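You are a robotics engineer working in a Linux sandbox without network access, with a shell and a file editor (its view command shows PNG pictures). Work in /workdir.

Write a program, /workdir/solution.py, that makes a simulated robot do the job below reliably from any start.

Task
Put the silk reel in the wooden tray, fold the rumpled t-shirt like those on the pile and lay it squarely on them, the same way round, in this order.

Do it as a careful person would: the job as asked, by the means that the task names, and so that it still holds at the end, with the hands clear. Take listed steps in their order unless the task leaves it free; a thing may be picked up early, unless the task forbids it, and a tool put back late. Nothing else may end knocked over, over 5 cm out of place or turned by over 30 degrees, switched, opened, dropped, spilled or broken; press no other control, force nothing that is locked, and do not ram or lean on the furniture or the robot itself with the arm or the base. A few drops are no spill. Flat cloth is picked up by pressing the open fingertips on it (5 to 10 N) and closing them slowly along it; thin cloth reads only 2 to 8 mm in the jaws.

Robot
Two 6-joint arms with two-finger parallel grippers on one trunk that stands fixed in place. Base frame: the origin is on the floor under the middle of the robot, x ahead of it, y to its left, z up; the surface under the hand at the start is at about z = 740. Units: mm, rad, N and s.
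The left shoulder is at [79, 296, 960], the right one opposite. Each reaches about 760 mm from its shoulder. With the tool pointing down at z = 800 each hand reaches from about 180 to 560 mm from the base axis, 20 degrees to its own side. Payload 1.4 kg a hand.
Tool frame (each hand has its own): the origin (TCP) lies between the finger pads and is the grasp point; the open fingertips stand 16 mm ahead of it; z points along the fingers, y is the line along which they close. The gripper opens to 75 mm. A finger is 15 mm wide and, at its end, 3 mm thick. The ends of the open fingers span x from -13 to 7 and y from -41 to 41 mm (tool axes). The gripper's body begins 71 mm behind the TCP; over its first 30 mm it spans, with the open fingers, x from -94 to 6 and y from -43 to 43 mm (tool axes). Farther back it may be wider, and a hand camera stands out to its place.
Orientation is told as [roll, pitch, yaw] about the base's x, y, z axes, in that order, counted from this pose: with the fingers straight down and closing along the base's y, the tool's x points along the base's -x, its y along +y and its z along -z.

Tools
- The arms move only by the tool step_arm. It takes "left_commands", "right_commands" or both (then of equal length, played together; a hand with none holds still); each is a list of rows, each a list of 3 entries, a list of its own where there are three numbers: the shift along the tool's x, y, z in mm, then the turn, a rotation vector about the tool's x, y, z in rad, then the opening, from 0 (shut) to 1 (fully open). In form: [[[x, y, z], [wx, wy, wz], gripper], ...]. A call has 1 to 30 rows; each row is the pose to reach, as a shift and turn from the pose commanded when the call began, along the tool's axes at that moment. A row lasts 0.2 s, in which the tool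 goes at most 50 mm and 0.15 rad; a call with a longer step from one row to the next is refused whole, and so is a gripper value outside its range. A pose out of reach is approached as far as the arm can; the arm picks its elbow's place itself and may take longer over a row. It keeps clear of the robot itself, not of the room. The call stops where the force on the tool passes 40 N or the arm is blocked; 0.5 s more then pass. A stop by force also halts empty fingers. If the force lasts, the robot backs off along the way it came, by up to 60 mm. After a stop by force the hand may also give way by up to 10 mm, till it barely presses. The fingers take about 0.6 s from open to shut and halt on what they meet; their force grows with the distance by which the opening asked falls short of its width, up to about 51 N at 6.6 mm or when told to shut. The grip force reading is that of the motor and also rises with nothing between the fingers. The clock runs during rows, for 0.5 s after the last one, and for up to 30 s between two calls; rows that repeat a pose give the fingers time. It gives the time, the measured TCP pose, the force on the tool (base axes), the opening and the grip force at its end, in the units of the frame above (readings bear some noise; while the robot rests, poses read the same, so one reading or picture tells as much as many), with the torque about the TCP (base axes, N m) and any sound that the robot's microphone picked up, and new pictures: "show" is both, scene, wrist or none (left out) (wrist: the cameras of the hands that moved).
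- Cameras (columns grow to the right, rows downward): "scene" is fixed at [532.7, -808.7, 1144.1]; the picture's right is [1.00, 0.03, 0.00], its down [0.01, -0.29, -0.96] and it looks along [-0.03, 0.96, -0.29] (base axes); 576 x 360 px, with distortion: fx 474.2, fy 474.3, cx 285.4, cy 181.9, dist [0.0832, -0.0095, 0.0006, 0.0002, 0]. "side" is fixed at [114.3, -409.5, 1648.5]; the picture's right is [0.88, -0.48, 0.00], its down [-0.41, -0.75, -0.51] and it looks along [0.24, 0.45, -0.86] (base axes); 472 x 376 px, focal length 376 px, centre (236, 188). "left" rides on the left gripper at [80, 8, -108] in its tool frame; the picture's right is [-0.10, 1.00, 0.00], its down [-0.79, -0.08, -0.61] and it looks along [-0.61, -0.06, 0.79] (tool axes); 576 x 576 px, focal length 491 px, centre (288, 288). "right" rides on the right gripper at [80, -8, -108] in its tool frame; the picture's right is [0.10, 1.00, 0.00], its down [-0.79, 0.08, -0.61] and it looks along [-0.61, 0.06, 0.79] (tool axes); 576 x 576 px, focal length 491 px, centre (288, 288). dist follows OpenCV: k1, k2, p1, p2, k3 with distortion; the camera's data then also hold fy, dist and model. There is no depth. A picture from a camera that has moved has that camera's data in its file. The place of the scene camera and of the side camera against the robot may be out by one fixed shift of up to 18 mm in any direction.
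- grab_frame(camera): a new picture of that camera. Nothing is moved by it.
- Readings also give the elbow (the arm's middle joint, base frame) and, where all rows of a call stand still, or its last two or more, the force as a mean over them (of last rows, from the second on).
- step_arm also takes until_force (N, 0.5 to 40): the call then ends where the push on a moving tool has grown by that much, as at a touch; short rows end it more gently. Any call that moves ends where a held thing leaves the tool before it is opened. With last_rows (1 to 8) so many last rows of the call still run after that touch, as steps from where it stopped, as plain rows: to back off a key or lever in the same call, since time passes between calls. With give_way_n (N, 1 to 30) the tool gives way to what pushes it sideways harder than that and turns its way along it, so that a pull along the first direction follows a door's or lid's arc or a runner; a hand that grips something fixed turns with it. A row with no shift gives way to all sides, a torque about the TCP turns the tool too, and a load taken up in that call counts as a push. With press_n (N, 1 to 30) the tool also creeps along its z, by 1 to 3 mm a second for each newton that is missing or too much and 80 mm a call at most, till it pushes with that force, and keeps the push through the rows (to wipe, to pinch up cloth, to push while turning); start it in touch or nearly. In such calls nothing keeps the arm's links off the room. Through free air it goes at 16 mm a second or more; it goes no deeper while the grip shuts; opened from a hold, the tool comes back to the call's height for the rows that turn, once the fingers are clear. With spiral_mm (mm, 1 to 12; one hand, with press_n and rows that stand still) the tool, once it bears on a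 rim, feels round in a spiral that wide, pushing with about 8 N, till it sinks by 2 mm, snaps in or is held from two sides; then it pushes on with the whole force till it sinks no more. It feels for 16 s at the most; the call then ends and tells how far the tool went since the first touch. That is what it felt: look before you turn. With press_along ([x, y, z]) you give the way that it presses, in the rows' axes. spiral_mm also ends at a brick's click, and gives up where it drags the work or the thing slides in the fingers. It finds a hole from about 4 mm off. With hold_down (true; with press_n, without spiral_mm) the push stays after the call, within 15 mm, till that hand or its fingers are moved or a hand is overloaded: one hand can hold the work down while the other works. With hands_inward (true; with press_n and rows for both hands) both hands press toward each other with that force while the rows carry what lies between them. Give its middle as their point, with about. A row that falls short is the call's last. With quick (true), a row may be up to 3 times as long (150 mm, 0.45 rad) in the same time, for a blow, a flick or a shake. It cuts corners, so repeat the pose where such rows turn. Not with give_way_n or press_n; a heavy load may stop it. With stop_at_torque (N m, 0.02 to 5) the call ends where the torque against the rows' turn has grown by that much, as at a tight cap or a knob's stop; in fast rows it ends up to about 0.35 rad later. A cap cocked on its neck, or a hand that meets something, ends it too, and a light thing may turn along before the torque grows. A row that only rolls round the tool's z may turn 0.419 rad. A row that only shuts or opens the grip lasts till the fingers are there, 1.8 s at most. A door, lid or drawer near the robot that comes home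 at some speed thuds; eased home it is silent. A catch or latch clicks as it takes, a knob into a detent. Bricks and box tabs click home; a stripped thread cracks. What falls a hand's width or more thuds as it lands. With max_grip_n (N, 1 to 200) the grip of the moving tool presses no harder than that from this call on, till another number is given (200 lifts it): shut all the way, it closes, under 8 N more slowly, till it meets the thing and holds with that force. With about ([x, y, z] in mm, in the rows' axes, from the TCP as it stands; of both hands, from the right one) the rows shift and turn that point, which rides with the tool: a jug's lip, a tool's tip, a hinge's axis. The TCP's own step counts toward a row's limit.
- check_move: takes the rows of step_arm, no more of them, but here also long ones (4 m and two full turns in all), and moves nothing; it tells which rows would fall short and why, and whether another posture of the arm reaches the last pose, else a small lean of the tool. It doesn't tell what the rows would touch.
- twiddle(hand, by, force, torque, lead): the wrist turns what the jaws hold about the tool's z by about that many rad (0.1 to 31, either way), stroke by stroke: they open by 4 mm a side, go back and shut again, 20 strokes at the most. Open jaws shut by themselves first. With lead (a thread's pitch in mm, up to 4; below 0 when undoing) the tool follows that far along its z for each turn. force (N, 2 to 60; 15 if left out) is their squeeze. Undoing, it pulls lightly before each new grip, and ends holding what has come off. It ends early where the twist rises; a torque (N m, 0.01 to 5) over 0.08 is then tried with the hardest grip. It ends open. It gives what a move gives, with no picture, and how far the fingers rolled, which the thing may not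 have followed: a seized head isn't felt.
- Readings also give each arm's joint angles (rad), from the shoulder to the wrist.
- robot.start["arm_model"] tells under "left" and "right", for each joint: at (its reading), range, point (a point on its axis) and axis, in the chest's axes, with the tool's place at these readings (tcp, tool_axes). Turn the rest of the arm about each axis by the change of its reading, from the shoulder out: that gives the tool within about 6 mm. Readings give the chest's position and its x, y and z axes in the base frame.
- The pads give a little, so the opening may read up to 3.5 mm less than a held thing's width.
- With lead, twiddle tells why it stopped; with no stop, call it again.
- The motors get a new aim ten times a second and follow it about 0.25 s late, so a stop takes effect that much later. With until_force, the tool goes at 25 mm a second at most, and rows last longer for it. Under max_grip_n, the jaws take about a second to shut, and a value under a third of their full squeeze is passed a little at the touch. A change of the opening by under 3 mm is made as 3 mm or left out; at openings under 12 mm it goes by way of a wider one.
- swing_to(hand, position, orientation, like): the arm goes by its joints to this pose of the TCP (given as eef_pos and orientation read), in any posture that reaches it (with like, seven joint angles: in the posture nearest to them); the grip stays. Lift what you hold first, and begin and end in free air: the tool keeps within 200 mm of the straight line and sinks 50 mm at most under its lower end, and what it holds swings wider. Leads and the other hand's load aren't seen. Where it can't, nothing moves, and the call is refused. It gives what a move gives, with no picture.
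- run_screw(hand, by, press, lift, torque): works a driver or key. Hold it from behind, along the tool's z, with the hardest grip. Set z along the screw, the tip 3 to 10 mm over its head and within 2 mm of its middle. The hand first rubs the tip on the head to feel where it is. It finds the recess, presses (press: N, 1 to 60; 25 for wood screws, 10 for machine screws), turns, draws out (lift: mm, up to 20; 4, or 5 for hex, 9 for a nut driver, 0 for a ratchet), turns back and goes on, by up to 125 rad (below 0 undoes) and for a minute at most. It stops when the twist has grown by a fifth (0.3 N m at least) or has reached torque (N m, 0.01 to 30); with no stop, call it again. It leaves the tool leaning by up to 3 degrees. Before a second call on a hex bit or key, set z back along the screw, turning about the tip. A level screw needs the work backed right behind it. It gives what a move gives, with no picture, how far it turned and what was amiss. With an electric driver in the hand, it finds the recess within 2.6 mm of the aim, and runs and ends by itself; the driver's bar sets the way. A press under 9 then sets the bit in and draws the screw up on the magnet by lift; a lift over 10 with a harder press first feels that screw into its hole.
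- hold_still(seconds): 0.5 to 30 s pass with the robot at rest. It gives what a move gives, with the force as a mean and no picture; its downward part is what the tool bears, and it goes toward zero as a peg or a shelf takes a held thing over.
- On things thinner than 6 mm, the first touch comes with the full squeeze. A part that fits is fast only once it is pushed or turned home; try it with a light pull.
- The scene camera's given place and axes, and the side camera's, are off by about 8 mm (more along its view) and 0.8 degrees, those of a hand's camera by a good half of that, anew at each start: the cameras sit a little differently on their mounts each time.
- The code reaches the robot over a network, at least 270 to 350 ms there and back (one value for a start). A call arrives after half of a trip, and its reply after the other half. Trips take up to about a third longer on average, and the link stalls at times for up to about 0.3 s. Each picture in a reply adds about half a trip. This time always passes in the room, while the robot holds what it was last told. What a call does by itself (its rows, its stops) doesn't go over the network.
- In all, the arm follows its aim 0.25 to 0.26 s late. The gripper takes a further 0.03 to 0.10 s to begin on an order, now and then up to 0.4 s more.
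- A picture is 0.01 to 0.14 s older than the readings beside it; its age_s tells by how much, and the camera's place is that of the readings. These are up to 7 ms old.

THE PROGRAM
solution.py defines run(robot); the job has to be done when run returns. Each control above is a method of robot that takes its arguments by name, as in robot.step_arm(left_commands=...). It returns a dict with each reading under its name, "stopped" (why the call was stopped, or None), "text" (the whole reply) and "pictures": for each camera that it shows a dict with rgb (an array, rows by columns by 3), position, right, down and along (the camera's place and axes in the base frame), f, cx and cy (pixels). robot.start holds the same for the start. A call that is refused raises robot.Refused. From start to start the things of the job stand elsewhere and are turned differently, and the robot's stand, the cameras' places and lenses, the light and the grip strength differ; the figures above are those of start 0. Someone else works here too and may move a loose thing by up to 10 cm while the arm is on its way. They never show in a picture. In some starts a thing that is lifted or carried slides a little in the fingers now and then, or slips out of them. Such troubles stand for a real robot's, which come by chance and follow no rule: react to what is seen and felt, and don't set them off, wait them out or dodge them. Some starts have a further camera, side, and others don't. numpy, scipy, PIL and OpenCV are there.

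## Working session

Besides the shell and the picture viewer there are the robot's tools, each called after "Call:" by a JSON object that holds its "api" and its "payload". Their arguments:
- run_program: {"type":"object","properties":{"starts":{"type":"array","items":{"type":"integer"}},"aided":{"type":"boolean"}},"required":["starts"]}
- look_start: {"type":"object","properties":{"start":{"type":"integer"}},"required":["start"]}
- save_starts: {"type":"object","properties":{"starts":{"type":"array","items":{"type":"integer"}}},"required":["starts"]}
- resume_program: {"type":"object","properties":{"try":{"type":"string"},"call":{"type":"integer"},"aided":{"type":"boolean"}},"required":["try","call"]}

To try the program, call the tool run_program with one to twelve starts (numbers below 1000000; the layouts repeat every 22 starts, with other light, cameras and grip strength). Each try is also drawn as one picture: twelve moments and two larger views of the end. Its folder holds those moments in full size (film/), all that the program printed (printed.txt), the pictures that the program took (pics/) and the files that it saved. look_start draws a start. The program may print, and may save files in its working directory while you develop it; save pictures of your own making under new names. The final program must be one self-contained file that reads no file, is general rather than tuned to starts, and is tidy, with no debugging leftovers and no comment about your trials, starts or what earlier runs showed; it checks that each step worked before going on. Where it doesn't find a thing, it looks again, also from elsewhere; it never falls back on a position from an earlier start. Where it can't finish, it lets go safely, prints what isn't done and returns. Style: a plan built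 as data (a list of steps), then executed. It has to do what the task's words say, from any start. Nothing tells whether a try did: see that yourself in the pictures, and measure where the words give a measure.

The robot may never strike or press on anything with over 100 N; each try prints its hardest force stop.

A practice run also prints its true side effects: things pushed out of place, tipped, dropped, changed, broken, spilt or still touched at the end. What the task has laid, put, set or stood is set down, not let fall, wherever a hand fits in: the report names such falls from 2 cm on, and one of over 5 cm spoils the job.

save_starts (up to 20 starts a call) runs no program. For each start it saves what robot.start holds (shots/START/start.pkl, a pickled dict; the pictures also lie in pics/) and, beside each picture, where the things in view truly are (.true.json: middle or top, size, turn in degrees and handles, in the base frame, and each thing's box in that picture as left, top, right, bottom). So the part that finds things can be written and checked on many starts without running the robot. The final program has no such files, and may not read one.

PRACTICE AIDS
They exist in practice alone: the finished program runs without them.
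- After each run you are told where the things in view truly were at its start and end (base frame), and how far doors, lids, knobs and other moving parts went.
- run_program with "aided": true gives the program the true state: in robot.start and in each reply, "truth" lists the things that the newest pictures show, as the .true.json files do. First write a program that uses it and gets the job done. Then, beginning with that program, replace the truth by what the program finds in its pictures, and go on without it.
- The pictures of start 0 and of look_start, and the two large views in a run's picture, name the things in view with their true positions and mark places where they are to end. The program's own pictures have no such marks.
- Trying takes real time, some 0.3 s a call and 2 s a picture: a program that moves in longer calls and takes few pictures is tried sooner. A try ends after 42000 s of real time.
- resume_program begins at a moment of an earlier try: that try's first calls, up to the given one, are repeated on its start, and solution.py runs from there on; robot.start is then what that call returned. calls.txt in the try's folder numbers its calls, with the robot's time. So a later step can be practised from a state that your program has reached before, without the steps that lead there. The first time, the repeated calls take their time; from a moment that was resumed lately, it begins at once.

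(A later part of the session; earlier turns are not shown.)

```bash
cd /workdir/dev; wc -l src/*.py; cat src/80_cloth.py
```

```text
   28 src/00_head.py
  129 src/10_geometry.py
  168 src/12_paths.py
   94 src/20_views.py
  134 src/30_calib.py
  213 src/40_rig.py
  104 src/50_map.py
  135 src/60_find.py
  113 src/70_reel.py
  110 src/80_cloth.py
  288 src/82_fold.py
   76 src/90_plan.py
 1592 total


# ---------------------------------------------------------------- handling cloth
# A spot is a goal for a pinch, measured from a place on the cloth's edge where "out" points away from the cloth.

Spot = namedtuple("Spot", "goal edge out opening")
HOVER = (4, 4, 0.2, 0.12, 0.06)


def spot(edge, out, inset, opening, yaw):
    return Spot(Goal(at_height(edge - inset * out, 0), yaw, 0.1, LEVEL), edge, out, opening)


def edge_shift(view, spot, level):
    """How much farther out than expected the view shows the spot's edge."""
    steps = np.arange(-45, 31.0)
    band = Frame(spot.edge, heading(spot.out)).placed(np.stack(np.meshgrid(steps, np.arange(-4, 5.0)), axis=-1))
    cloth, table = (view.read(layer, at_height(band, level)).mean(axis=0) for layer in (view.colours.cloth, view.colours.table))
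    agreement = np.cumsum(cloth - table)
    best = agreement.argmax()
    if agreement[best] < 4 or agreement[best] - agreement[-1] < 2:
        raise Trouble("the edge of the shirt is not where it was")
    return steps[best] + 0.5


def press_and_close(rig, station, force, level):
    """Presses the open fingertips on the cloth and closes them along it; takes that up again if a layer slips."""
    rig.move(lifted(station, 2 * level + 6), speed=150)
    arms = {hand: rig.arms[hand] for hand in station}
    for _ in range(3):
        try:
            rig.move(station, speed=100)
            rig.play({hand: [arm.told + share * (arm.pressing(force) - arm.told) for share in (0.2, 0.4, 0.6, 0.8, 1, 1)]
                      for hand, arm in arms.items()})
            steps = max(int(max(arm.opening for arm in arms.values()) - 7) // 8, 0)
            return rig.play({hand: [arm.told] * (steps + 1) for hand, arm in arms.items()},
                            {hand: [*np.linspace(arm.opening, min(arm.opening, 14), steps + 1)[1:], 0.0]
                             for hand, arm in arms.items()})
        except Stopped as stop:
            if "left the tool" not in str(stop):
                raise
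            for hand, arm in arms.items():
                arm.opening = rig.width(hand) * (rig.width(hand) > 12)


def pinch(rig, spots, force, level, least=1.5):
    """Pinches up cloth that lies about level mm high; a hand that misses tries again with a wider bite.

    Returns the spots as they were taken."""
    taken, waiting = {}, list(spots)
    for wider, wanted in ((0, least), (6, 0.85 * least), (12, 0.7 * least)):
        for hand in waiting:
            rig.open_with_next_move([hand], min(spots[hand].opening + wider, OPEN))
        edges = {hand: spots[hand].goal._replace(p=at_height((spots[hand].edge + spots[hand].goal.p[:2]) / 2, level)) for hand in waiting}
        views = rig.look(shifted(rig.backed_off(edges, 85), 0, HOVER))
        for hand in waiting:
            goal, _, out, opening = spots[hand]
            shift = (edge_shift(views[hand], spots[hand], level) - wider / 2) * out
            taken[hand] = spots[hand]._replace(goal=goal._replace(p=goal.p + [*shift, 0]), opening=opening + wider)
            rig.arms[hand].held_from = lifted({hand: taken[hand].goal}, level + 8)[hand]
        station = {hand: taken[hand].goal for hand in waiting}
        try:
            press_and_close(rig, station, force, level)
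            rig.move(lifted(station, 10), speed=60)
        except Stopped:
            rig.move(lifted(station, 10), speed=60)
        waiting = [hand for hand in station if not wanted <= rig.width(hand) < 20]
        if not waiting:
            return taken
        rig.set_jaws(waiting, [24.0])
        rig.move(lifted(rig.goals(waiting), 30))
    raise Trouble("the fingers get no hold of the shirt")


def let_go(rig, opening, sweep=np.zeros(2), apart=np.zeros(2)):
    """Opens both hands a little, strokes the pinched ridge flat along the sweep, and draws them up."""
    rig.set_jaws(HANDS, [opening])
    swept = {hand: goal._replace(p=goal.p + [*(sweep + SIDE[hand] * apart), 2], slack=CARRY) for hand, goal in rig.goals().items()}
    rig.move(swept, lifted(swept, 25), lifted(swept, 80), speed=120)
    rig.open_with_next_move()


def see_shirt(job, frame, targets, level):
    """Looks at pairs of places of a frame, then at whatever part of the shirt was not in view; notes its outline."""
    rig, views = job.rig, []
    for pair in targets:
        views += rig.look({hand: watching(hand, frame.at(*place), level) for hand, place in zip(HANDS, pair)}).values()
    beside_pile = clearance(painted(job.pile.frame.placed(FOLDED))) > 22
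    for _ in range(3):
        seen = TableMap(views, level)
        found = outlines(solid(seen.cloth & beside_pile, 4), 15000)
        if not found:
            views += gaze(rig, SURVEY)
            continue
        job.shirt = found[0]
        cut = job.shirt[read_map(clearance(solid(~seen.seen, 6)), job.shirt) < 5]
        if len(cut) < 12:
            return
        place = cut[len(cut) // 2]
        views.append(rig.look(alone(nearer_hand(place), watching(nearer_hand(place), place, level)))[nearer_hand(place)])
    if not found:
        raise Trouble("the shirt is not to be seen")


def span_at(points, a, axis=0):
    """The least and the greatest of the other coordinate where an outline crosses a line."""
    other = points[abs(points[:, axis] - a) < 6, 1 - axis]
    if not len(other):
        raise Trouble("the shirt has lost its shape")
    return other.min(), other.max()
```

```bash
cd /workdir/dev; cat src/82_fold.py
```

```text
# ---------------------------------------------------------------- folding the shirt
# The shirt is hung by its right fold line and laid face down, which folds that side in. Then the other side is
# folded in, and the shoulders over to the hem. The strip's frame points to the collar; in it the left hand works
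# at the lesser coordinates.

SLEEVE = np.array([(108, 165), (81, 115), (0, 0), (-82, 62), (-68, 90)], float)   # about its tip, toward the collar
CORNER = np.array([(110, 0), (0, 0), (0, 110)], float)                            # side seam and hem
SHOULDER_FOLD, HEM_FOLD = (104, 158), 61        # where the fold line ends: from the sleeve's tip, from the side seam
WIDTH, SLEEVE_TIP = 174.0, 118.0                # of the strip; how far ahead of its middle a flat sleeve ends

# The room that the strip takes, and the places of both hands (along, across, height) that are hardest to reach.
FOOTPRINT = dotted(np.array([(200, 105), (-222, 105), (-222, -160), (-40, -160), (92, -245), (222, -57), (222, 57)]), 40)
HARDEST_AT_FIRST = [((-186, -270, 345), (186, -270, 345)), ((-186, 88, 8), (186, 88, 8)),
                    ((-200, -142, 0), (88, -230, 0)), ((-180, -142, 85), (108, -230, 85)), ((170, -80, 0, 0.1), (170, 80, 0))]
HARDEST_AT_LAST = [((330, -80, 165, 0.1), (330, 80, 165)), ((30, -78, 0), (30, 78, 0))]

# The ways of the hands. To where the shirt hangs: share of the way, height. Laying it down: along and across the strip,
# height; the drag toward the hem rolls out the lower sleeve's edge, which tends to land tucked under.
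SWING = ((0.03, 270), (0.15, 375), (0.3, 375), (0.45, 375), (0.6, 375), (0.8, 375), (1, 375))
LAY_DOWN = ((40, -275, 348), (40, -240, 305), (0, -165, 252), (0, -78, 190), (0, 30, 90), (0, 75, 28), (0, 88, 8))
# Folding a side in: share of the way, height as a share of the flap. Folding in half: share of the way, height, twist.
SIDE_ARC = ((0, 0), (0.15, 0.3), (0.4, 0.5), (0.62, 0.46), (0.82, 0.22), (1, 0))
HALF_ARC = ((0.2, 160, 0), (0.42, 140, 0), (0.66, 87, 0)), ((0.82, 55, 0.1), (0.97, 36, 0.9), (1, 24, 1))
USUAL_DRIFT = 8.0          # to the left, of a strip that is drawn along by its shoulders
# Onto the pile: way and height as shares of the hanging length, tilt.
PILE_ARC = ((0.02, 1.12, 0.6), (0.15, 0.92, 0.6), (0.42, 0.7, 0.55), (0.72, 0.48, 0.5), (0.98, 0.3, 0.4))

# Carrying the folded shirt: each hand's bite at a side edge, the least width of all its layers in the jaws, the height
# of the pinched ridge, and where in the pile's frame its fold is aimed so that it settles on the pile's edge.
BITES, ALL_LAYERS, RIDGE = {"left": 33.0, "right": 28.0}, 6.7, 24.0
FOLD_AIM, FOLD_TURN = (-129.0, 17.5), -0.13
FULL_REACH = 766.0
# Smoothing: where along the pile the hands draw the cloth apart, and how far they go lengthwise as they do.
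TUGS = ((-60, 0), (-10, 0), (35, 10), (-80, -10))


def find_side(outline, collar):
    """The frames of the sleeve and of the hem's corner that lie flat on the right of a shirt seen with its collar ahead."""
    sleeve, miss = fit_edge(SLEEVE, outline, outline[::3], collar + np.radians(np.arange(-40, 41, 5)))
    near = outline[np.linalg.norm(outline - sleeve.at(-290, 100), axis=1) < 130]
    if miss > 6 or not len(near):
        raise Trouble("the shirt shows no flat sleeve")
    corner, miss = fit_edge(CORNER, outline, near, sleeve.angle + np.radians(np.arange(-40, 36, 5)))
    if miss > 6:
        raise Trouble("the shirt shows no flat corner")
    return sleeve, corner


def efforts(arms, frames, pairs):
    """For each frame, how hard the hands find pairs of places (along, across, height) in it; at height 0 they pinch."""
    def goal(frame, a, u, h, turn=np.pi):
        slack = (1, 1, 0.15, 0.12, 0.02) if h == 0 else (2, 2, 2, 0.8, 2)
        return Goal(at_height(frame.at(a, u), h), wrap(frame.angle + turn), 0.1, slack)

    return sum(postures(arms, [{hand: goal(frame, *place) for hand, place in zip(HANDS, pair)} for frame in frames])[1]
               for pair in pairs)


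def place_for_strip(job):
    """Where to lay the shirt and where to draw its hem to, clear of the other things and with every fold in reach."""
    others = job.others | (painted(job.tray.frame.placed(box(TRAY_SIZE))) > 0)
    frames = [Frame(middle, np.radians(angle)) for angle in range(-175, -100, 10)
              for middle in np.mgrid[440:561:20, -110:111:20].reshape(2, -1).T]
    costs = crowding(read_map(clearance(others), np.array([f.placed(FOOTPRINT) for f in frames])).min(axis=1), 30, 8)
    costs += [crowding(f.at(186, -270)[0], 220, 12) for f in frames]
    hopeful = np.argsort(costs)[:160]
    costs = costs[hopeful] + efforts(job.rig.arms, [frames[i] for i in hopeful], HARDEST_AT_FIRST)
    choices = [(costs[i], frames[hopeful[i]], a) for i in np.argsort(costs)[:50] for a in (-70, -45, -20, 5)]
    hems = [Frame(frame.at(a, 0), frame.angle) for _, frame, a in choices]
    best = np.argmin([choice[0] for choice in choices] + efforts(job.rig.arms, hems, HARDEST_AT_LAST))
    return choices[best][1], hems[best].origin


def lies_face_up(job):
    frame = Frame(job.shirt.mean(axis=0), 0.0)
    see_shirt(job, frame, (((90, 110), (100, -140)), ((-110, 90), (-110, -130))), level=3)
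    return area(job.shirt) > 80000


def turn_face_down(job):
    """Hangs the shirt by the ends of its right fold line, which smooths it, and lays it down on its front."""
    rig = job.rig
    sleeve, corner = find_side(job.shirt, 0.0)
    job.strip, job.landing = place_for_strip(job)
    strip, at_hem, at_shoulder = job.strip, corner.at(0, HEM_FOLD), sleeve.at(*SHOULDER_FOLD)
    tab = float(np.clip(TABLE_FRONT + 20 - at_hem[0], 28, 50))
    askew = np.clip((290 - corner.at(tab, HEM_FOLD)[0]) / 300, 0, 0.15)     # the wrist needs room in front of the trunk
    far = np.clip((reach("right", at_shoulder) - 600) / 80, 0, 1)           # slanting fingers need a wider bite
    spots = {"left": spot(at_hem, -corner.along, tab, 32, wrap(corner.angle - askew)),
             "right": spot(at_shoulder, sleeve.along, 9 - 3 * far, 42 + 14 * far, wrap(sleeve.angle))}
    station = {hand: taken.goal for hand, taken in pinch(rig, spots, force=9, level=3).items()}
    ends = np.array([tab - 234, 186 + 26 * far])

    def line(frame, u, h, slack=0):
        return {hand: Goal(at_height(frame.at(a, u), h), frame.angle, 0.0, CARRY) for hand, a in zip(HANDS, ends + [slack, 0])}

    start, angle = (station["left"].p + station["right"].p)[:2] / 2, heading(station["right"].p - station["left"].p)
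    swing = [line(Frame(start + (strip.at(0, -277) - start) * s ** 2 + np.sin(np.pi * s) * np.array([50, -40]),
                        angle + (strip.angle - angle) * s), 0, h, slack=10) for s, h in SWING]
    rig.move(lifted(station, 110, CARRY), *swing, speed=160, rest=3)
    check_hold(rig)
    rig.move(*(line(Frame(strip.at(a, 0), strip.angle), u, h) for a, u, h in LAY_DOWN), speed=120)
    let_go(rig, 20.0)


def lies_face_down(job):
    see_shirt(job, job.strip, (((-160, -90), (170, 40)), ((130, -150), (-120, 50))), level=4)
    points = job.strip.of(job.shirt)
    slope, edge = np.polyfit(*np.transpose([(a, span_at(points, a)[1]) for a in range(-170, 171, 20)]), 1)
    job.strip = Frame(job.strip.at(0, edge - WIDTH / 2), job.strip.angle + np.arctan(slope))
    return 95000 < area(job.shirt) < 130000 and np.ptp(points[:, 0]) > 400


def fold_other_side(job):
    """Takes the hem's corner and the sleeve's tip, draws the sleeve straight, and turns that side over."""
    rig, strip = job.rig, job.strip
    sleeve, corner = find_side(job.shirt, strip.angle)
    spots = {"left": spot(corner.at(18, 0), -corner.across, 10, 26, wrap(corner.angle + np.pi)),
             "right": spot(sleeve.placed(10 * unit(SLEEVE[3])), -strip.across, 12, 26, wrap(strip.angle + np.pi))}
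    taken = pinch(rig, spots, force=7, level=3)
    lengthwise = strip.of(job.shirt)[:, 0]
    droop = np.clip((lengthwise.min() + lengthwise.max()) / 2 + SLEEVE_TIP - strip.of(sleeve.origin)[0], 0, 45)
    stations = [{} for _ in SIDE_ARC]
    for hand, ahead, tug, loop in (("left", 0, 0, 8), ("right", droop, 9, 18)):
        goal = taken[hand].goal
        straight = goal.p[:2] + ahead * (strip.along - 0.4 * strip.across)
        flap = -WIDTH / 2 - strip.of(straight)[1] - taken[hand].opening / 2
        for station, (share, rise) in zip(stations, SIDE_ARC):
            place = straight + (share * (2 * flap - loop + tug) - tug) * strip.across
            station[hand] = goal._replace(p=at_height(place, 16 + rise * flap), slack=CARRY)
    rig.move(*stations, speed=110)
    check_hold(rig)
    let_go(rig, 16.0, sweep=28 * strip.across)


def fit_strip(job, end, length):
    """The frame between the strip's long sides with its origin on the straight end (1 or -1), and by how much it misses."""
    shape = np.array([(-end * length, 90), (0, 90), (0, -90), (-end * length, -90)], float)
    last = end * np.max(end * job.strip.of(job.shirt)[:, 0])
    origins = job.strip.placed(np.mgrid[-30:31:5, -30:31:5].reshape(2, -1).T + [last, 0])
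    return fit_edge(shape, job.shirt, origins, job.strip.angle + np.radians(np.arange(-20, 21, 4)))


def is_a_strip(job):
    see_shirt(job, job.strip, (((-160, -40), (170, 40)), ((150, -60), (-120, 50))), level=8)
    job.hem, miss = fit_strip(job, -1, 360)
    return miss < 12 and np.ptp(job.hem.of(job.shirt)[:, 1]) < WIDTH + 45


def drift(view, hem, side):
    """How far the strip's lower layer has moved to the left, as its side edge shows under the lifted shoulders."""
    shifts = USUAL_DRIFT + np.arange(-35, 36)

    def seen(layer, u):
        band = hem.placed(np.stack(np.meshgrid(np.arange(20, 130, 2), u + shifts), axis=-1))
        return view.read(layer[:ROWS_PAST_A_LOAD], at_height(band, 5))

    edges = sum(seen(view.colours.cloth, side + gap) * seen(view.colours.table, side - gap) for gap in (3, 6, 10, 15, 20))
    return shifts[np.argmax(edges.mean(axis=1) - 0.004 * abs(shifts - USUAL_DRIFT))]


def fold_in_half(job):
    """Lifts the shoulders, draws the hem to where they can be laid on it, and lays them there with the collar up."""
    rig, hem = job.rig, job.hem
    points, spots = hem.of(job.shirt), {}
    yaws = {"left": wrap(hem.angle + 0.1), "right": wrap(hem.angle + np.pi)}
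    for index, hand in enumerate(HANDS):
        side = span_at(points, points[:, 0].max() - 60)[index]
        a = span_at(points, side + SIDE[hand] * 16, axis=1)[1] - 18
        spots[hand] = spot(hem.at(a, span_at(points, a - 10)[index]), -SIDE[hand] * hem.across, 12, 36, yaws[hand])
    held = {hand: hem.of(taken.goal.p) for hand, taken in pinch(rig, spots, force=8, level=8).items()}
    start, middle = np.mean(list(held.values()), axis=0)

    def hold(a, h, turned_over, aside=0.0, twist=0.0):
        station = {}
        for hand, (own, u) in held.items():
            ahead, higher = (own - start) * direction(np.pi * turned_over)
            place = at_height(hem.at(a + ahead, u + aside + SIDE[hand] * 10 * min(twist + 0.4, 1)), h + higher)
            station[hand] = Goal(place, yaws[hand] + SIDE[hand] * 1.65 * twist, 0.1, (0.7, 0.7, 0.15, 0.4, 1.0))
        return station

    def arc(part, aside):
        return (hold(far + (end - far) * share, h, 0.3 + 0.7 * share, aside * min(0.3 + share, 1), twist) for share, h, twist in part)

    landing = hem.of(job.landing)[0]
    far, end = landing + start - 81, landing + 26
    sides = np.median([span_at(points, a) for a in range(25, 150, 20)], axis=0)
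    rig.move(hold(start - 4, 40, 0.1), hold(start + 0.3 * (far - start), 132, 0.25), hold(far, 165, 0.3), speed=100, rest=2)
    check_hold(rig)
    rig.move(*arc(HALF_ARC[0], USUAL_DRIFT + sides.mean() - middle), speed=100, rest=1, show="wrist")
    aside = drift(rig.views()[0], Frame(hem.at(landing, 0), hem.angle), sides[0]) + sides.mean() - middle
    rig.move(*arc(HALF_ARC[1], aside), speed=100)
    check_hold(rig)
    let_go(rig, 24.0, sweep=-42 * hem.along, apart=-12 * hem.across)
    job.strip = Frame(hem.at(end + 45, middle + aside), hem.angle)


def is_folded(job):
    see_shirt(job, job.strip, (((-70, -60), (70, 90)), ((70, -90), (-70, 60))), level=14)
    job.fold, miss = fit_strip(job, 1, 170)
    length, width = np.ptp(job.fold.of(job.shirt), axis=0)
    return miss < 12 and length < 275 and width < WIDTH + 70


def out_of_reach(place):
    """How far to the left a place has to move for the left hand to get there."""
    ahead, aside = place[:2] - shoulder("left")[:2]
    return max(-aside - np.sqrt(FULL_REACH ** 2 - ahead ** 2), 0.0)


def spread(rig, hands, left):
    """Loosens the hands and strokes the pinched edges outward as the jaws open."""
    rig.set_jaws(hands, [18.0])
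    rig.move({hand: goal._replace(p=goal.p + [*(SIDE[hand] * BITES[hand] * left), 0]) for hand, goal in rig.goals(hands).items()},
             speed=25, jaws=50.0)


def lay_on_pile(job):
    """Hangs the folded shirt by its side edges, sets its fold on the pile's near edge and lays it out from there."""
    rig, fold = job.rig, job.fold
    job.pile = locate(rig, "pile", find_pile, job.pile, PILE_HEIGHT)
    pile = job.pile.frame
    far, points = min(out_of_reach(pile.at(35, 45)) / 20, 1), fold.of(job.shirt)
    length = 161 - 12 * far             # from the fold to the hands
    sides = span_at(points, -length)
    shorter = np.ptp(FOLDED[:, 0]) + np.median([span_at(points, u, axis=1)[0] for u in range(-60, 61, 20)])
    centring = np.clip(0.3 * shorter, 0, 9) + 6 * far
    spots = {hand: spot(fold.at(-length, u), -SIDE[hand] * fold.across, BITES[hand], 2 * BITES[hand] + 6, wrap(fold.angle + np.pi))
             for hand, u in zip(HANDS, sides)}
    taken = pinch(rig, spots, force=9, level=12, least=ALL_LAYERS)
    start = Frame(fold.at(-length, np.mean(sides)), fold.angle)
    target = Frame(pile.at(*FOLD_AIM) + centring * pile.along, wrap(pile.angle) - np.pi + FOLD_TURN)
    across = {hand: start.of(taken[hand].goal.p)[1] + SIDE[hand] * 11 for hand in HANDS}
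    leaves = {hand: np.append(RIDGE * fold.along, 0) @ rig.pose(hand).R for hand in HANDS}      # where the cloth leaves the jaws

    def hold(frame, a, h, tilt=0.6, hanging=1.0):
        aside = [0, out_of_reach(frame.at(a, across["left"]))]
        return {hand: Goal(at_height(frame.at(a, across[hand]) + aside, h), wrap(frame.angle + np.pi), tilt, CARRY,
                           hanging * leaves[hand]) for hand in HANDS}

    free, end = length - RIDGE, -length - 10
    high = free + 80
    rig.move(hold(start, 30, 60, 0.3), hold(start, 80, 160, 0.4), hold(start, 110, high), speed=120, rest=1)
    check_hold(rig)
    between = Frame((start.at(110, 0) + target.at(-60, 0)) / 2, target.angle)
    rig.move(hold(between, 0, high), hold(target, 0, high), speed=150, rest=3)
    rig.move(*(hold(target, -a * free, PILE_HEIGHT + h * free, tilt) for a, h, tilt in PILE_ARC),
             hold(target, end, PILE_HEIGHT + 20, 0.3, hanging=0), speed=100)
    short = out_of_reach(target.at(end, across["left"]))
    if short > 6:                       # the right hand draws the shirt the rest of the way alone
        spread(rig, ["left"], pile.across)
        rig.move(shifted(rig.goals(["right"]), [0, -short, 0]), speed=40)
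    spread(rig, ["right"] if short > 6 else HANDS, pile.across)
    let_go(rig, 50.0)


def smooth_out(job):
    """Presses the cloth near both side edges and draws it apart, at each place that the left hand reaches."""
    rig, pile = job.rig, job.pile.frame

    def pressing(a, u):
        return {hand: Goal(at_height(pile.at(a, SIDE[hand] * u), PILE_HEIGHT + 9), wrap(pile.angle), 0.3, CARRY) for hand in HANDS}

    rig.open_with_next_move(HANDS, 14.0)
    rig.move(lifted(pressing(TUGS[0][0], 76), 70), way=ROAM)
    for a, ahead in TUGS:
        if out_of_reach(pile.at(a, 58)) < 3:
            start, end = pressing(a, 58), pressing(a + ahead, 76)
            rig.move(lifted(start, 40), start, speed=80)
            rig.move(end, speed=25, rest=1)
            rig.move(lifted(end, 45))
    rig.open_with_next_move()


def overhang(job):
    """By how much the cloth on the pile reaches past the pile's edges."""
    pile, level = job.pile.frame, PILE_HEIGHT + 15
    seen = TableMap(inspect(job.rig, nearer_hand(pile.origin), pile.origin, level), level)
    found = outlines(solid(seen.cloth, 4), 15000)
    if not found:
        raise Trouble("the pile is not to be seen")
    return np.max(abs(pile.of(found[0])), axis=0) - FOLDED.max(axis=0)


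def lies_on_pile(job):
    return overhang(job).max() < 25
```

```bash
cd /workdir/dev; cat src/40_rig.py src/90_plan.py
```

```text
# ---------------------------------------------------------------- moving the arms

ROW_TIME, ROW_SHIFT, ROW_TURN = 0.2, 46.0, 0.135
JOINT_STIFFNESS = np.array([80.0, 80.0, 80.0, 10.0, 10.0, 10.0])        # N m per rad
JOINT_FRICTION = np.array([0.004, 0.013, 0.008, 0.007, 0.006, 0.006])   # by which a joint trails its command, in rad


class Arm:
    """What is known of one arm: its errors, the angles q that it should read, and those that it was told."""

    def __init__(self, hand, q, opening):
        self.hand, self.opening = hand, opening
        self.errors, self.clear, self.side_room = USUAL_ERRORS.copy(), None, SIDE_ROOM
        self.pile, self.held_from = PLATFORM, None
        self.rest_at(q)

    def rest_at(self, q):
        self.q = self.told = q
        tip = self.true_pose(q)
        yaw, tilt = angles_of(tip.R)
        self.goal = Goal(tip.p, q[0] + wrap(yaw - q[0]), tilt, LOOK)

    def true_pose(self, q):
        return forward(self.hand, bent(q, weight_torques(self.hand, q), self.errors))[0]

    def leading(self, path):
        """The commands for a path: they run ahead of it by as much as friction holds the joints back."""
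        lead, commands = np.clip(self.told - self.q, -JOINT_FRICTION, JOINT_FRICTION), []
        for before, q in zip([self.q, *path], path):
            lead = np.clip(lead + 1.5 * (q - before), -JOINT_FRICTION, JOINT_FRICTION)
            commands.append(q + lead)
        return commands

    def pressing(self, force):
        """The command that presses the fingertips straight down where they are."""
        tip, origins, frames = forward(self.hand, self.q)
        torques = load_torques(origins, frames, tip.p, force)
        return self.q + torques / JOINT_STIFFNESS + JOINT_FRICTION * np.tanh(torques / 0.1)

    def rows(self, commands, openings):
        start, poses = forward(self.hand, self.told)[0], forward(self.hand, np.array(commands))[0]
        shifts = (poses.p - poses.R @ TIP - start.p + start.R @ TIP) @ start.R
        return [[shift.tolist(), turn.tolist(), float(opening / OPEN)]
                for shift, turn, opening in zip(shifts, rotvec(start.R.T @ poses.R), openings)]


class Rig:
    """Both arms, moved together along planned paths."""

    def __init__(self, robot):
        self.robot, self.reply = robot, robot.start
        self.arms = {hand: Arm(hand, inverse(hand, self.reading(hand)), OPEN if self.width(hand) > 40 else 0.0)
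                     for hand in HANDS}

    def reading(self, hand):
        R = Rotation.from_euler("xyz", self.reply[hand + "_orientation"]).as_matrix() @ DOWN
        return Pose(np.array(self.reply[hand + "_eef_pos"]) + R @ TIP, R)

    def pose(self, hand):
        """Where the fingertips truly are."""
        return self.arms[hand].true_pose(inverse(hand, self.reading(hand)))

    def width(self, hand):
        return self.reply[hand + "_gripper_width"]

    def views(self):
        pictures = self.reply.get("pictures") or {}
        return [View(self.arms[hand], pictures[hand], self.reading(hand), self.reading(OTHER[hand]))
                for hand in HANDS if hand in pictures]

    def restart(self, hands=HANDS):
        """Sets the commands to where the hands are, so that shifts count from a known pose."""
        for hand in hands:
            pose = self.reading(hand)
            self.arms[hand].rest_at(inverse(hand, pose))
            try:
                self.reply = self.robot.swing_to(hand=hand, position=(pose.p - pose.R @ TIP).tolist(),
                                                 orientation=Rotation.from_matrix(pose.R @ DOWN).as_euler("xyz").tolist())
            except self.robot.Refused:
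                continue

    def play(self, commands, openings=None, **options):
        """Runs one call, with a row for each command. Raises Stopped if it is cut short."""
        for hand, track in commands.items():
            arm = self.arms[hand]
            widths = (openings or {}).get(hand, [arm.opening] * len(track))
            options[hand + "_commands"] = arm.rows(track, widths)
            arm.told, arm.opening = track[-1], widths[-1]
        self.reply = self.robot.step_arm(**options)
        stopped = self.reply["stopped"] or next((key for key in self.reply if "out of reach" in key), None)
        if stopped:
            self.restart(commands)
            raise Stopped(stopped)

    def in_rows(self, path, speed):
        """The commands of both arms for a path, at steps that fit into a row."""
        knots, needs = {}, []
        for index, (hand, arm) in enumerate(self.arms.items()):
            coarse = [arm.told, *arm.leading(path[:, index])]
            knots[hand] = resampled(coarse, np.arange(len(coarse)), np.linspace(0, len(path), 8 * len(path) + 1))
            tips = forward(hand, knots[hand])[0]
            needs += [np.linalg.norm(np.diff(tips.p - tips.R @ TIP, axis=0), axis=1) / min(speed * ROW_TIME, ROW_SHIFT),
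                      np.linalg.norm(rotvec(tips.R[:-1].swapaxes(1, 2) @ tips.R[1:]), axis=1) / ROW_TURN]
        times = np.r_[0, np.cumsum(np.max(needs, axis=0) + 1e-4)]
        rows = np.linspace(0, times[-1], int(times[-1]) + 2)[1:]
        return {hand: resampled(knots[hand], times, rows) for hand in HANDS}

    def in_reach(self, commands):
        count = len(commands["left"])
        picked = np.unique(np.linspace(0, count - 1, min(count, 30)).round().astype(int))
        rows = {hand + "_commands": arm.rows(commands[hand][picked], [arm.opening] * 30) for hand, arm in self.arms.items()}
        return "fall short" not in self.robot.check_move(**rows)["text"]

    def plan(self, stations, way, speed):
        """The knots, path and commands of the first way on which the arms keep well apart, else of the best one."""
        detours, best, widest = [()], None, -np.inf
        if way is ROAM:
            parked = {hand: viewpoint(hand, *PARKING) for hand in stations[0]}
            detours += [(parked,)] + [(parked, {hand: goal}) for hand, goal in stations[0].items() if len(parked) > 1]
        for margin, detour in product((0, 12, 28), detours):
            knots = knots_through(self.arms, (*detour, *stations), way)
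            path = smooth_path(self.arms, knots, margin)
            commands = self.in_rows(path, speed)
            gap = ball_gaps(*(ball_centres(hand, commands[hand]) for hand in HANDS), RADII, RADII).min()
            if gap > widest + 3 and self.in_reach(commands):
                best, widest = (knots, path, commands), gap
            if widest > 15:
                break
        if not best:
            raise Trouble("the arms find no way")
        return best

    def move(self, *stations, speed=200, way=None, rest=0, show="none", jaws=None, **options):
        """Takes the hands through the stations, each a goal for one hand or both; their jaws may open on the way."""
        knots, path, commands = self.plan(stations, way, speed)
        count = len(commands["left"])
        rows = np.minimum(np.arange(count + rest), count - 1)
        parts = np.array_split(rows, -(-len(rows) // 30))
        widths = {hand: np.linspace(arm.opening, jaws if jaws and hand in stations[-1] else arm.opening, count)
                  for hand, arm in self.arms.items()}
        for part in parts:
            self.play({hand: commands[hand][part] for hand in HANDS}, {hand: widths[hand][part] for hand in HANDS},
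                      show=show if part is parts[-1] else "none", **options)
        for index, (hand, arm) in enumerate(self.arms.items()):
            arm.q, arm.goal = path[-1, index], knots[hand][-1]

    def set_jaws(self, hands, openings):
        """Steps the jaws through the openings while the hands stand still."""
        with suppress(Stopped):
            self.play({hand: [self.arms[hand].told] * len(openings) for hand in hands}, {hand: openings for hand in hands})

    def look(self, station):
        """Takes the hands to the station, through free air, and returns what their cameras show."""
        self.move(station, speed=230, way=ROAM, rest=1, show="wrist")
        return {view.arm.hand: view for view in self.views()}

    def backed_off(self, station, distance):
        """The station with each hand drawn back along its fingers."""
        whole = {hand: station.get(hand, arm.goal) for hand, arm in self.arms.items()}
        axes = {hand: self.arms[hand].true_pose(q).R[:, 2] for hand, q in zip(HANDS, postures(self.arms, [whole])[0][0])}
        return {hand: goal._replace(p=goal.p - distance * axes[hand], slack=(*goal.slack[:3], 0.1, goal.slack[4]),
                                    tilt=np.arctan2(axes[hand][:2] @ direction(goal.yaw), -axes[hand][2]))
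                for hand, goal in station.items()}

    def goals(self, hands=HANDS):
        return {hand: self.arms[hand].goal for hand in hands}

    def open_with_next_move(self, hands=HANDS, opening=OPEN):
        for hand in hands:
            self.arms[hand].opening = opening


def check_hold(rig, hands=HANDS, least=0.6):
    for hand in hands:
        if rig.width(hand) < least:
            raise Trouble(f"the {hand} hand is empty")


def set_down(rig, station):
    """Lowers what the hands hold until it is felt to rest: it may have slid in the fingers, and a first touch may be friction."""
    rig.move(lifted(station, 40), speed=120)
    for _ in range(2):
        with suppress(Stopped):
            return rig.move(station, speed=18, rest=1, until_force=12)


def let_go_safely(rig):
    """Takes what the hands hold back to where it lay, opens them there and lifts them clear."""
    shut = {hand: arm.held_from for hand, arm in rig.arms.items() if arm.opening == 0 and arm.held_from}
    loaded = {hand: goal for hand, goal in shut.items() if rig.width(hand) > 0.6}
    empty = {hand: arm.goal for hand, arm in rig.arms.items() if hand not in loaded and arm.goal.p[2] < TABLE_Z + 90}

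    def lay_back():
        here = rig.goals(loaded)
        if any(norm((here[hand].p - loaded[hand].p)[:2]) > 20 for hand in loaded):
            rise = max(TABLE_Z + 110 - min(goal.p[2] for goal in here.values()), 0)
            rig.move(lifted(here, rise, CARRY), lifted(loaded, 100), speed=120, way=CARRY)
        set_down(rig, loaded)

    def open_jaws(hands):
        for hand in hands:
            rig.set_jaws([hand], [min(rig.width(hand) + 20, OPEN)])

    for hands, action in ((empty, lambda: open_jaws(empty)), (empty, lambda: rig.move(lifted(empty, 90, CARRY))),
                          (loaded, lay_back), (loaded, lambda: open_jaws(loaded)),
                          (loaded, lambda: rig.move(lifted(rig.goals(loaded), 90, CARRY)))):
        try:
            if hands:
                action()
        except (Trouble, rig.robot.Refused) as trouble:
            print("While letting go:", trouble)
    rig.open_with_next_move()


# ---------------------------------------------------------------- the plan


class Job:
    """The robot, and what was last seen of each thing."""

    def __init__(self, robot):
        self.rig = Rig(robot)
        self.views = self.rig.views()
        self.room = self.others = self.reel = self.tray = self.pile = self.shirt = None
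        self.strip = self.landing = self.hem = self.fold = None
        self.matches = 0


def survey(job):
    """Looks over the table with both hands, and learns from the pictures where the hands truly are."""
    rig = job.rig
    rig.restart()
    job.views += gaze(rig, OUTSKIRTS if job.room else SURVEY)
    job.matches = calibrate(rig.arms, job.views)
    job.room = TableMap(job.views)
    job.reel, job.tray, job.pile = (find(job.views) for find in (find_reel, find_tray, find_pile))
    job.shirt = next(iter(outlines(solid(job.room.cloth, 4), 60000)), None)


def knows_the_table(job):
    if job.matches < 30 or any(thing is None for thing in (job.reel, job.tray, job.pile, job.shirt)):
        return False
    to_be_moved = painted(job.shirt) | painted(job.reel.frame.origin + box(np.array([60, 60])))
    job.others = job.room.taken() & (clearance(to_be_moved) > 12)
    across = to_places(np.argwhere(solid(job.room.table, 10))[:, ::-1])[:, 1]
    for hand, arm in job.rig.arms.items():
        arm.side_room = max(SIDE_ROOM, np.max(SIDE[hand] * across))
        arm.pile = at_height(job.pile.frame.origin, -100), np.append(abs(FOLDED @ job.pile.frame.axes).max(axis=0) + 8, 100 + PILE_HEIGHT + 15)
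    return True


# A step: what it achieves, the look that tells whether it can begin, the deed, the look that tells whether it worked.
Step = namedtuple("Step", "aim ready deed done tries")
PLAN = [
    Step("find the things on the table", None, survey, knows_the_table, 3),
    Step("put the silk reel in the tray", sees_reel_and_tray, put_reel_in_tray, reel_is_in_tray, 5),
    Step("lay the t-shirt face down with one side folded in", lies_face_up, turn_face_down, lies_face_down, 3),
    Step("fold in its other side", lies_face_down, fold_other_side, is_a_strip, 3),
    Step("fold it in half", is_a_strip, fold_in_half, is_folded, 3),
    Step("lay it on the pile", is_folded, lay_on_pile, lies_on_pile, 3),
    Step("smooth it", lies_on_pile, smooth_out, lies_on_pile, 2),
]


def carry_out(job, step, just_seen):
    """Tries a step, each time after a fresh look, until it is seen to have worked. Returns whether it did."""
    for attempt in range(step.tries):
        try:
            if step.ready and (attempt or step.ready is not just_seen) and not step.ready(job):
                return False
            step.deed(job)
            if step.done(job):
                return True
            print(f"Did not manage to {step.aim}.")
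        except (Trouble, job.rig.robot.Refused) as trouble:
            print(f"Could not {step.aim}: {trouble}.")
            let_go_safely(job.rig)
    return False


def run(robot):
    job, just_seen = Job(robot), None
    for index, step in enumerate(PLAN):
        if not carry_out(job, step, just_seen):
            print("Not done:", "; ".join(left.aim for left in PLAN[index:]))
            return
        just_seen = step.done
    print("The reel is in the tray, and the t-shirt lies folded on the pile.")
```

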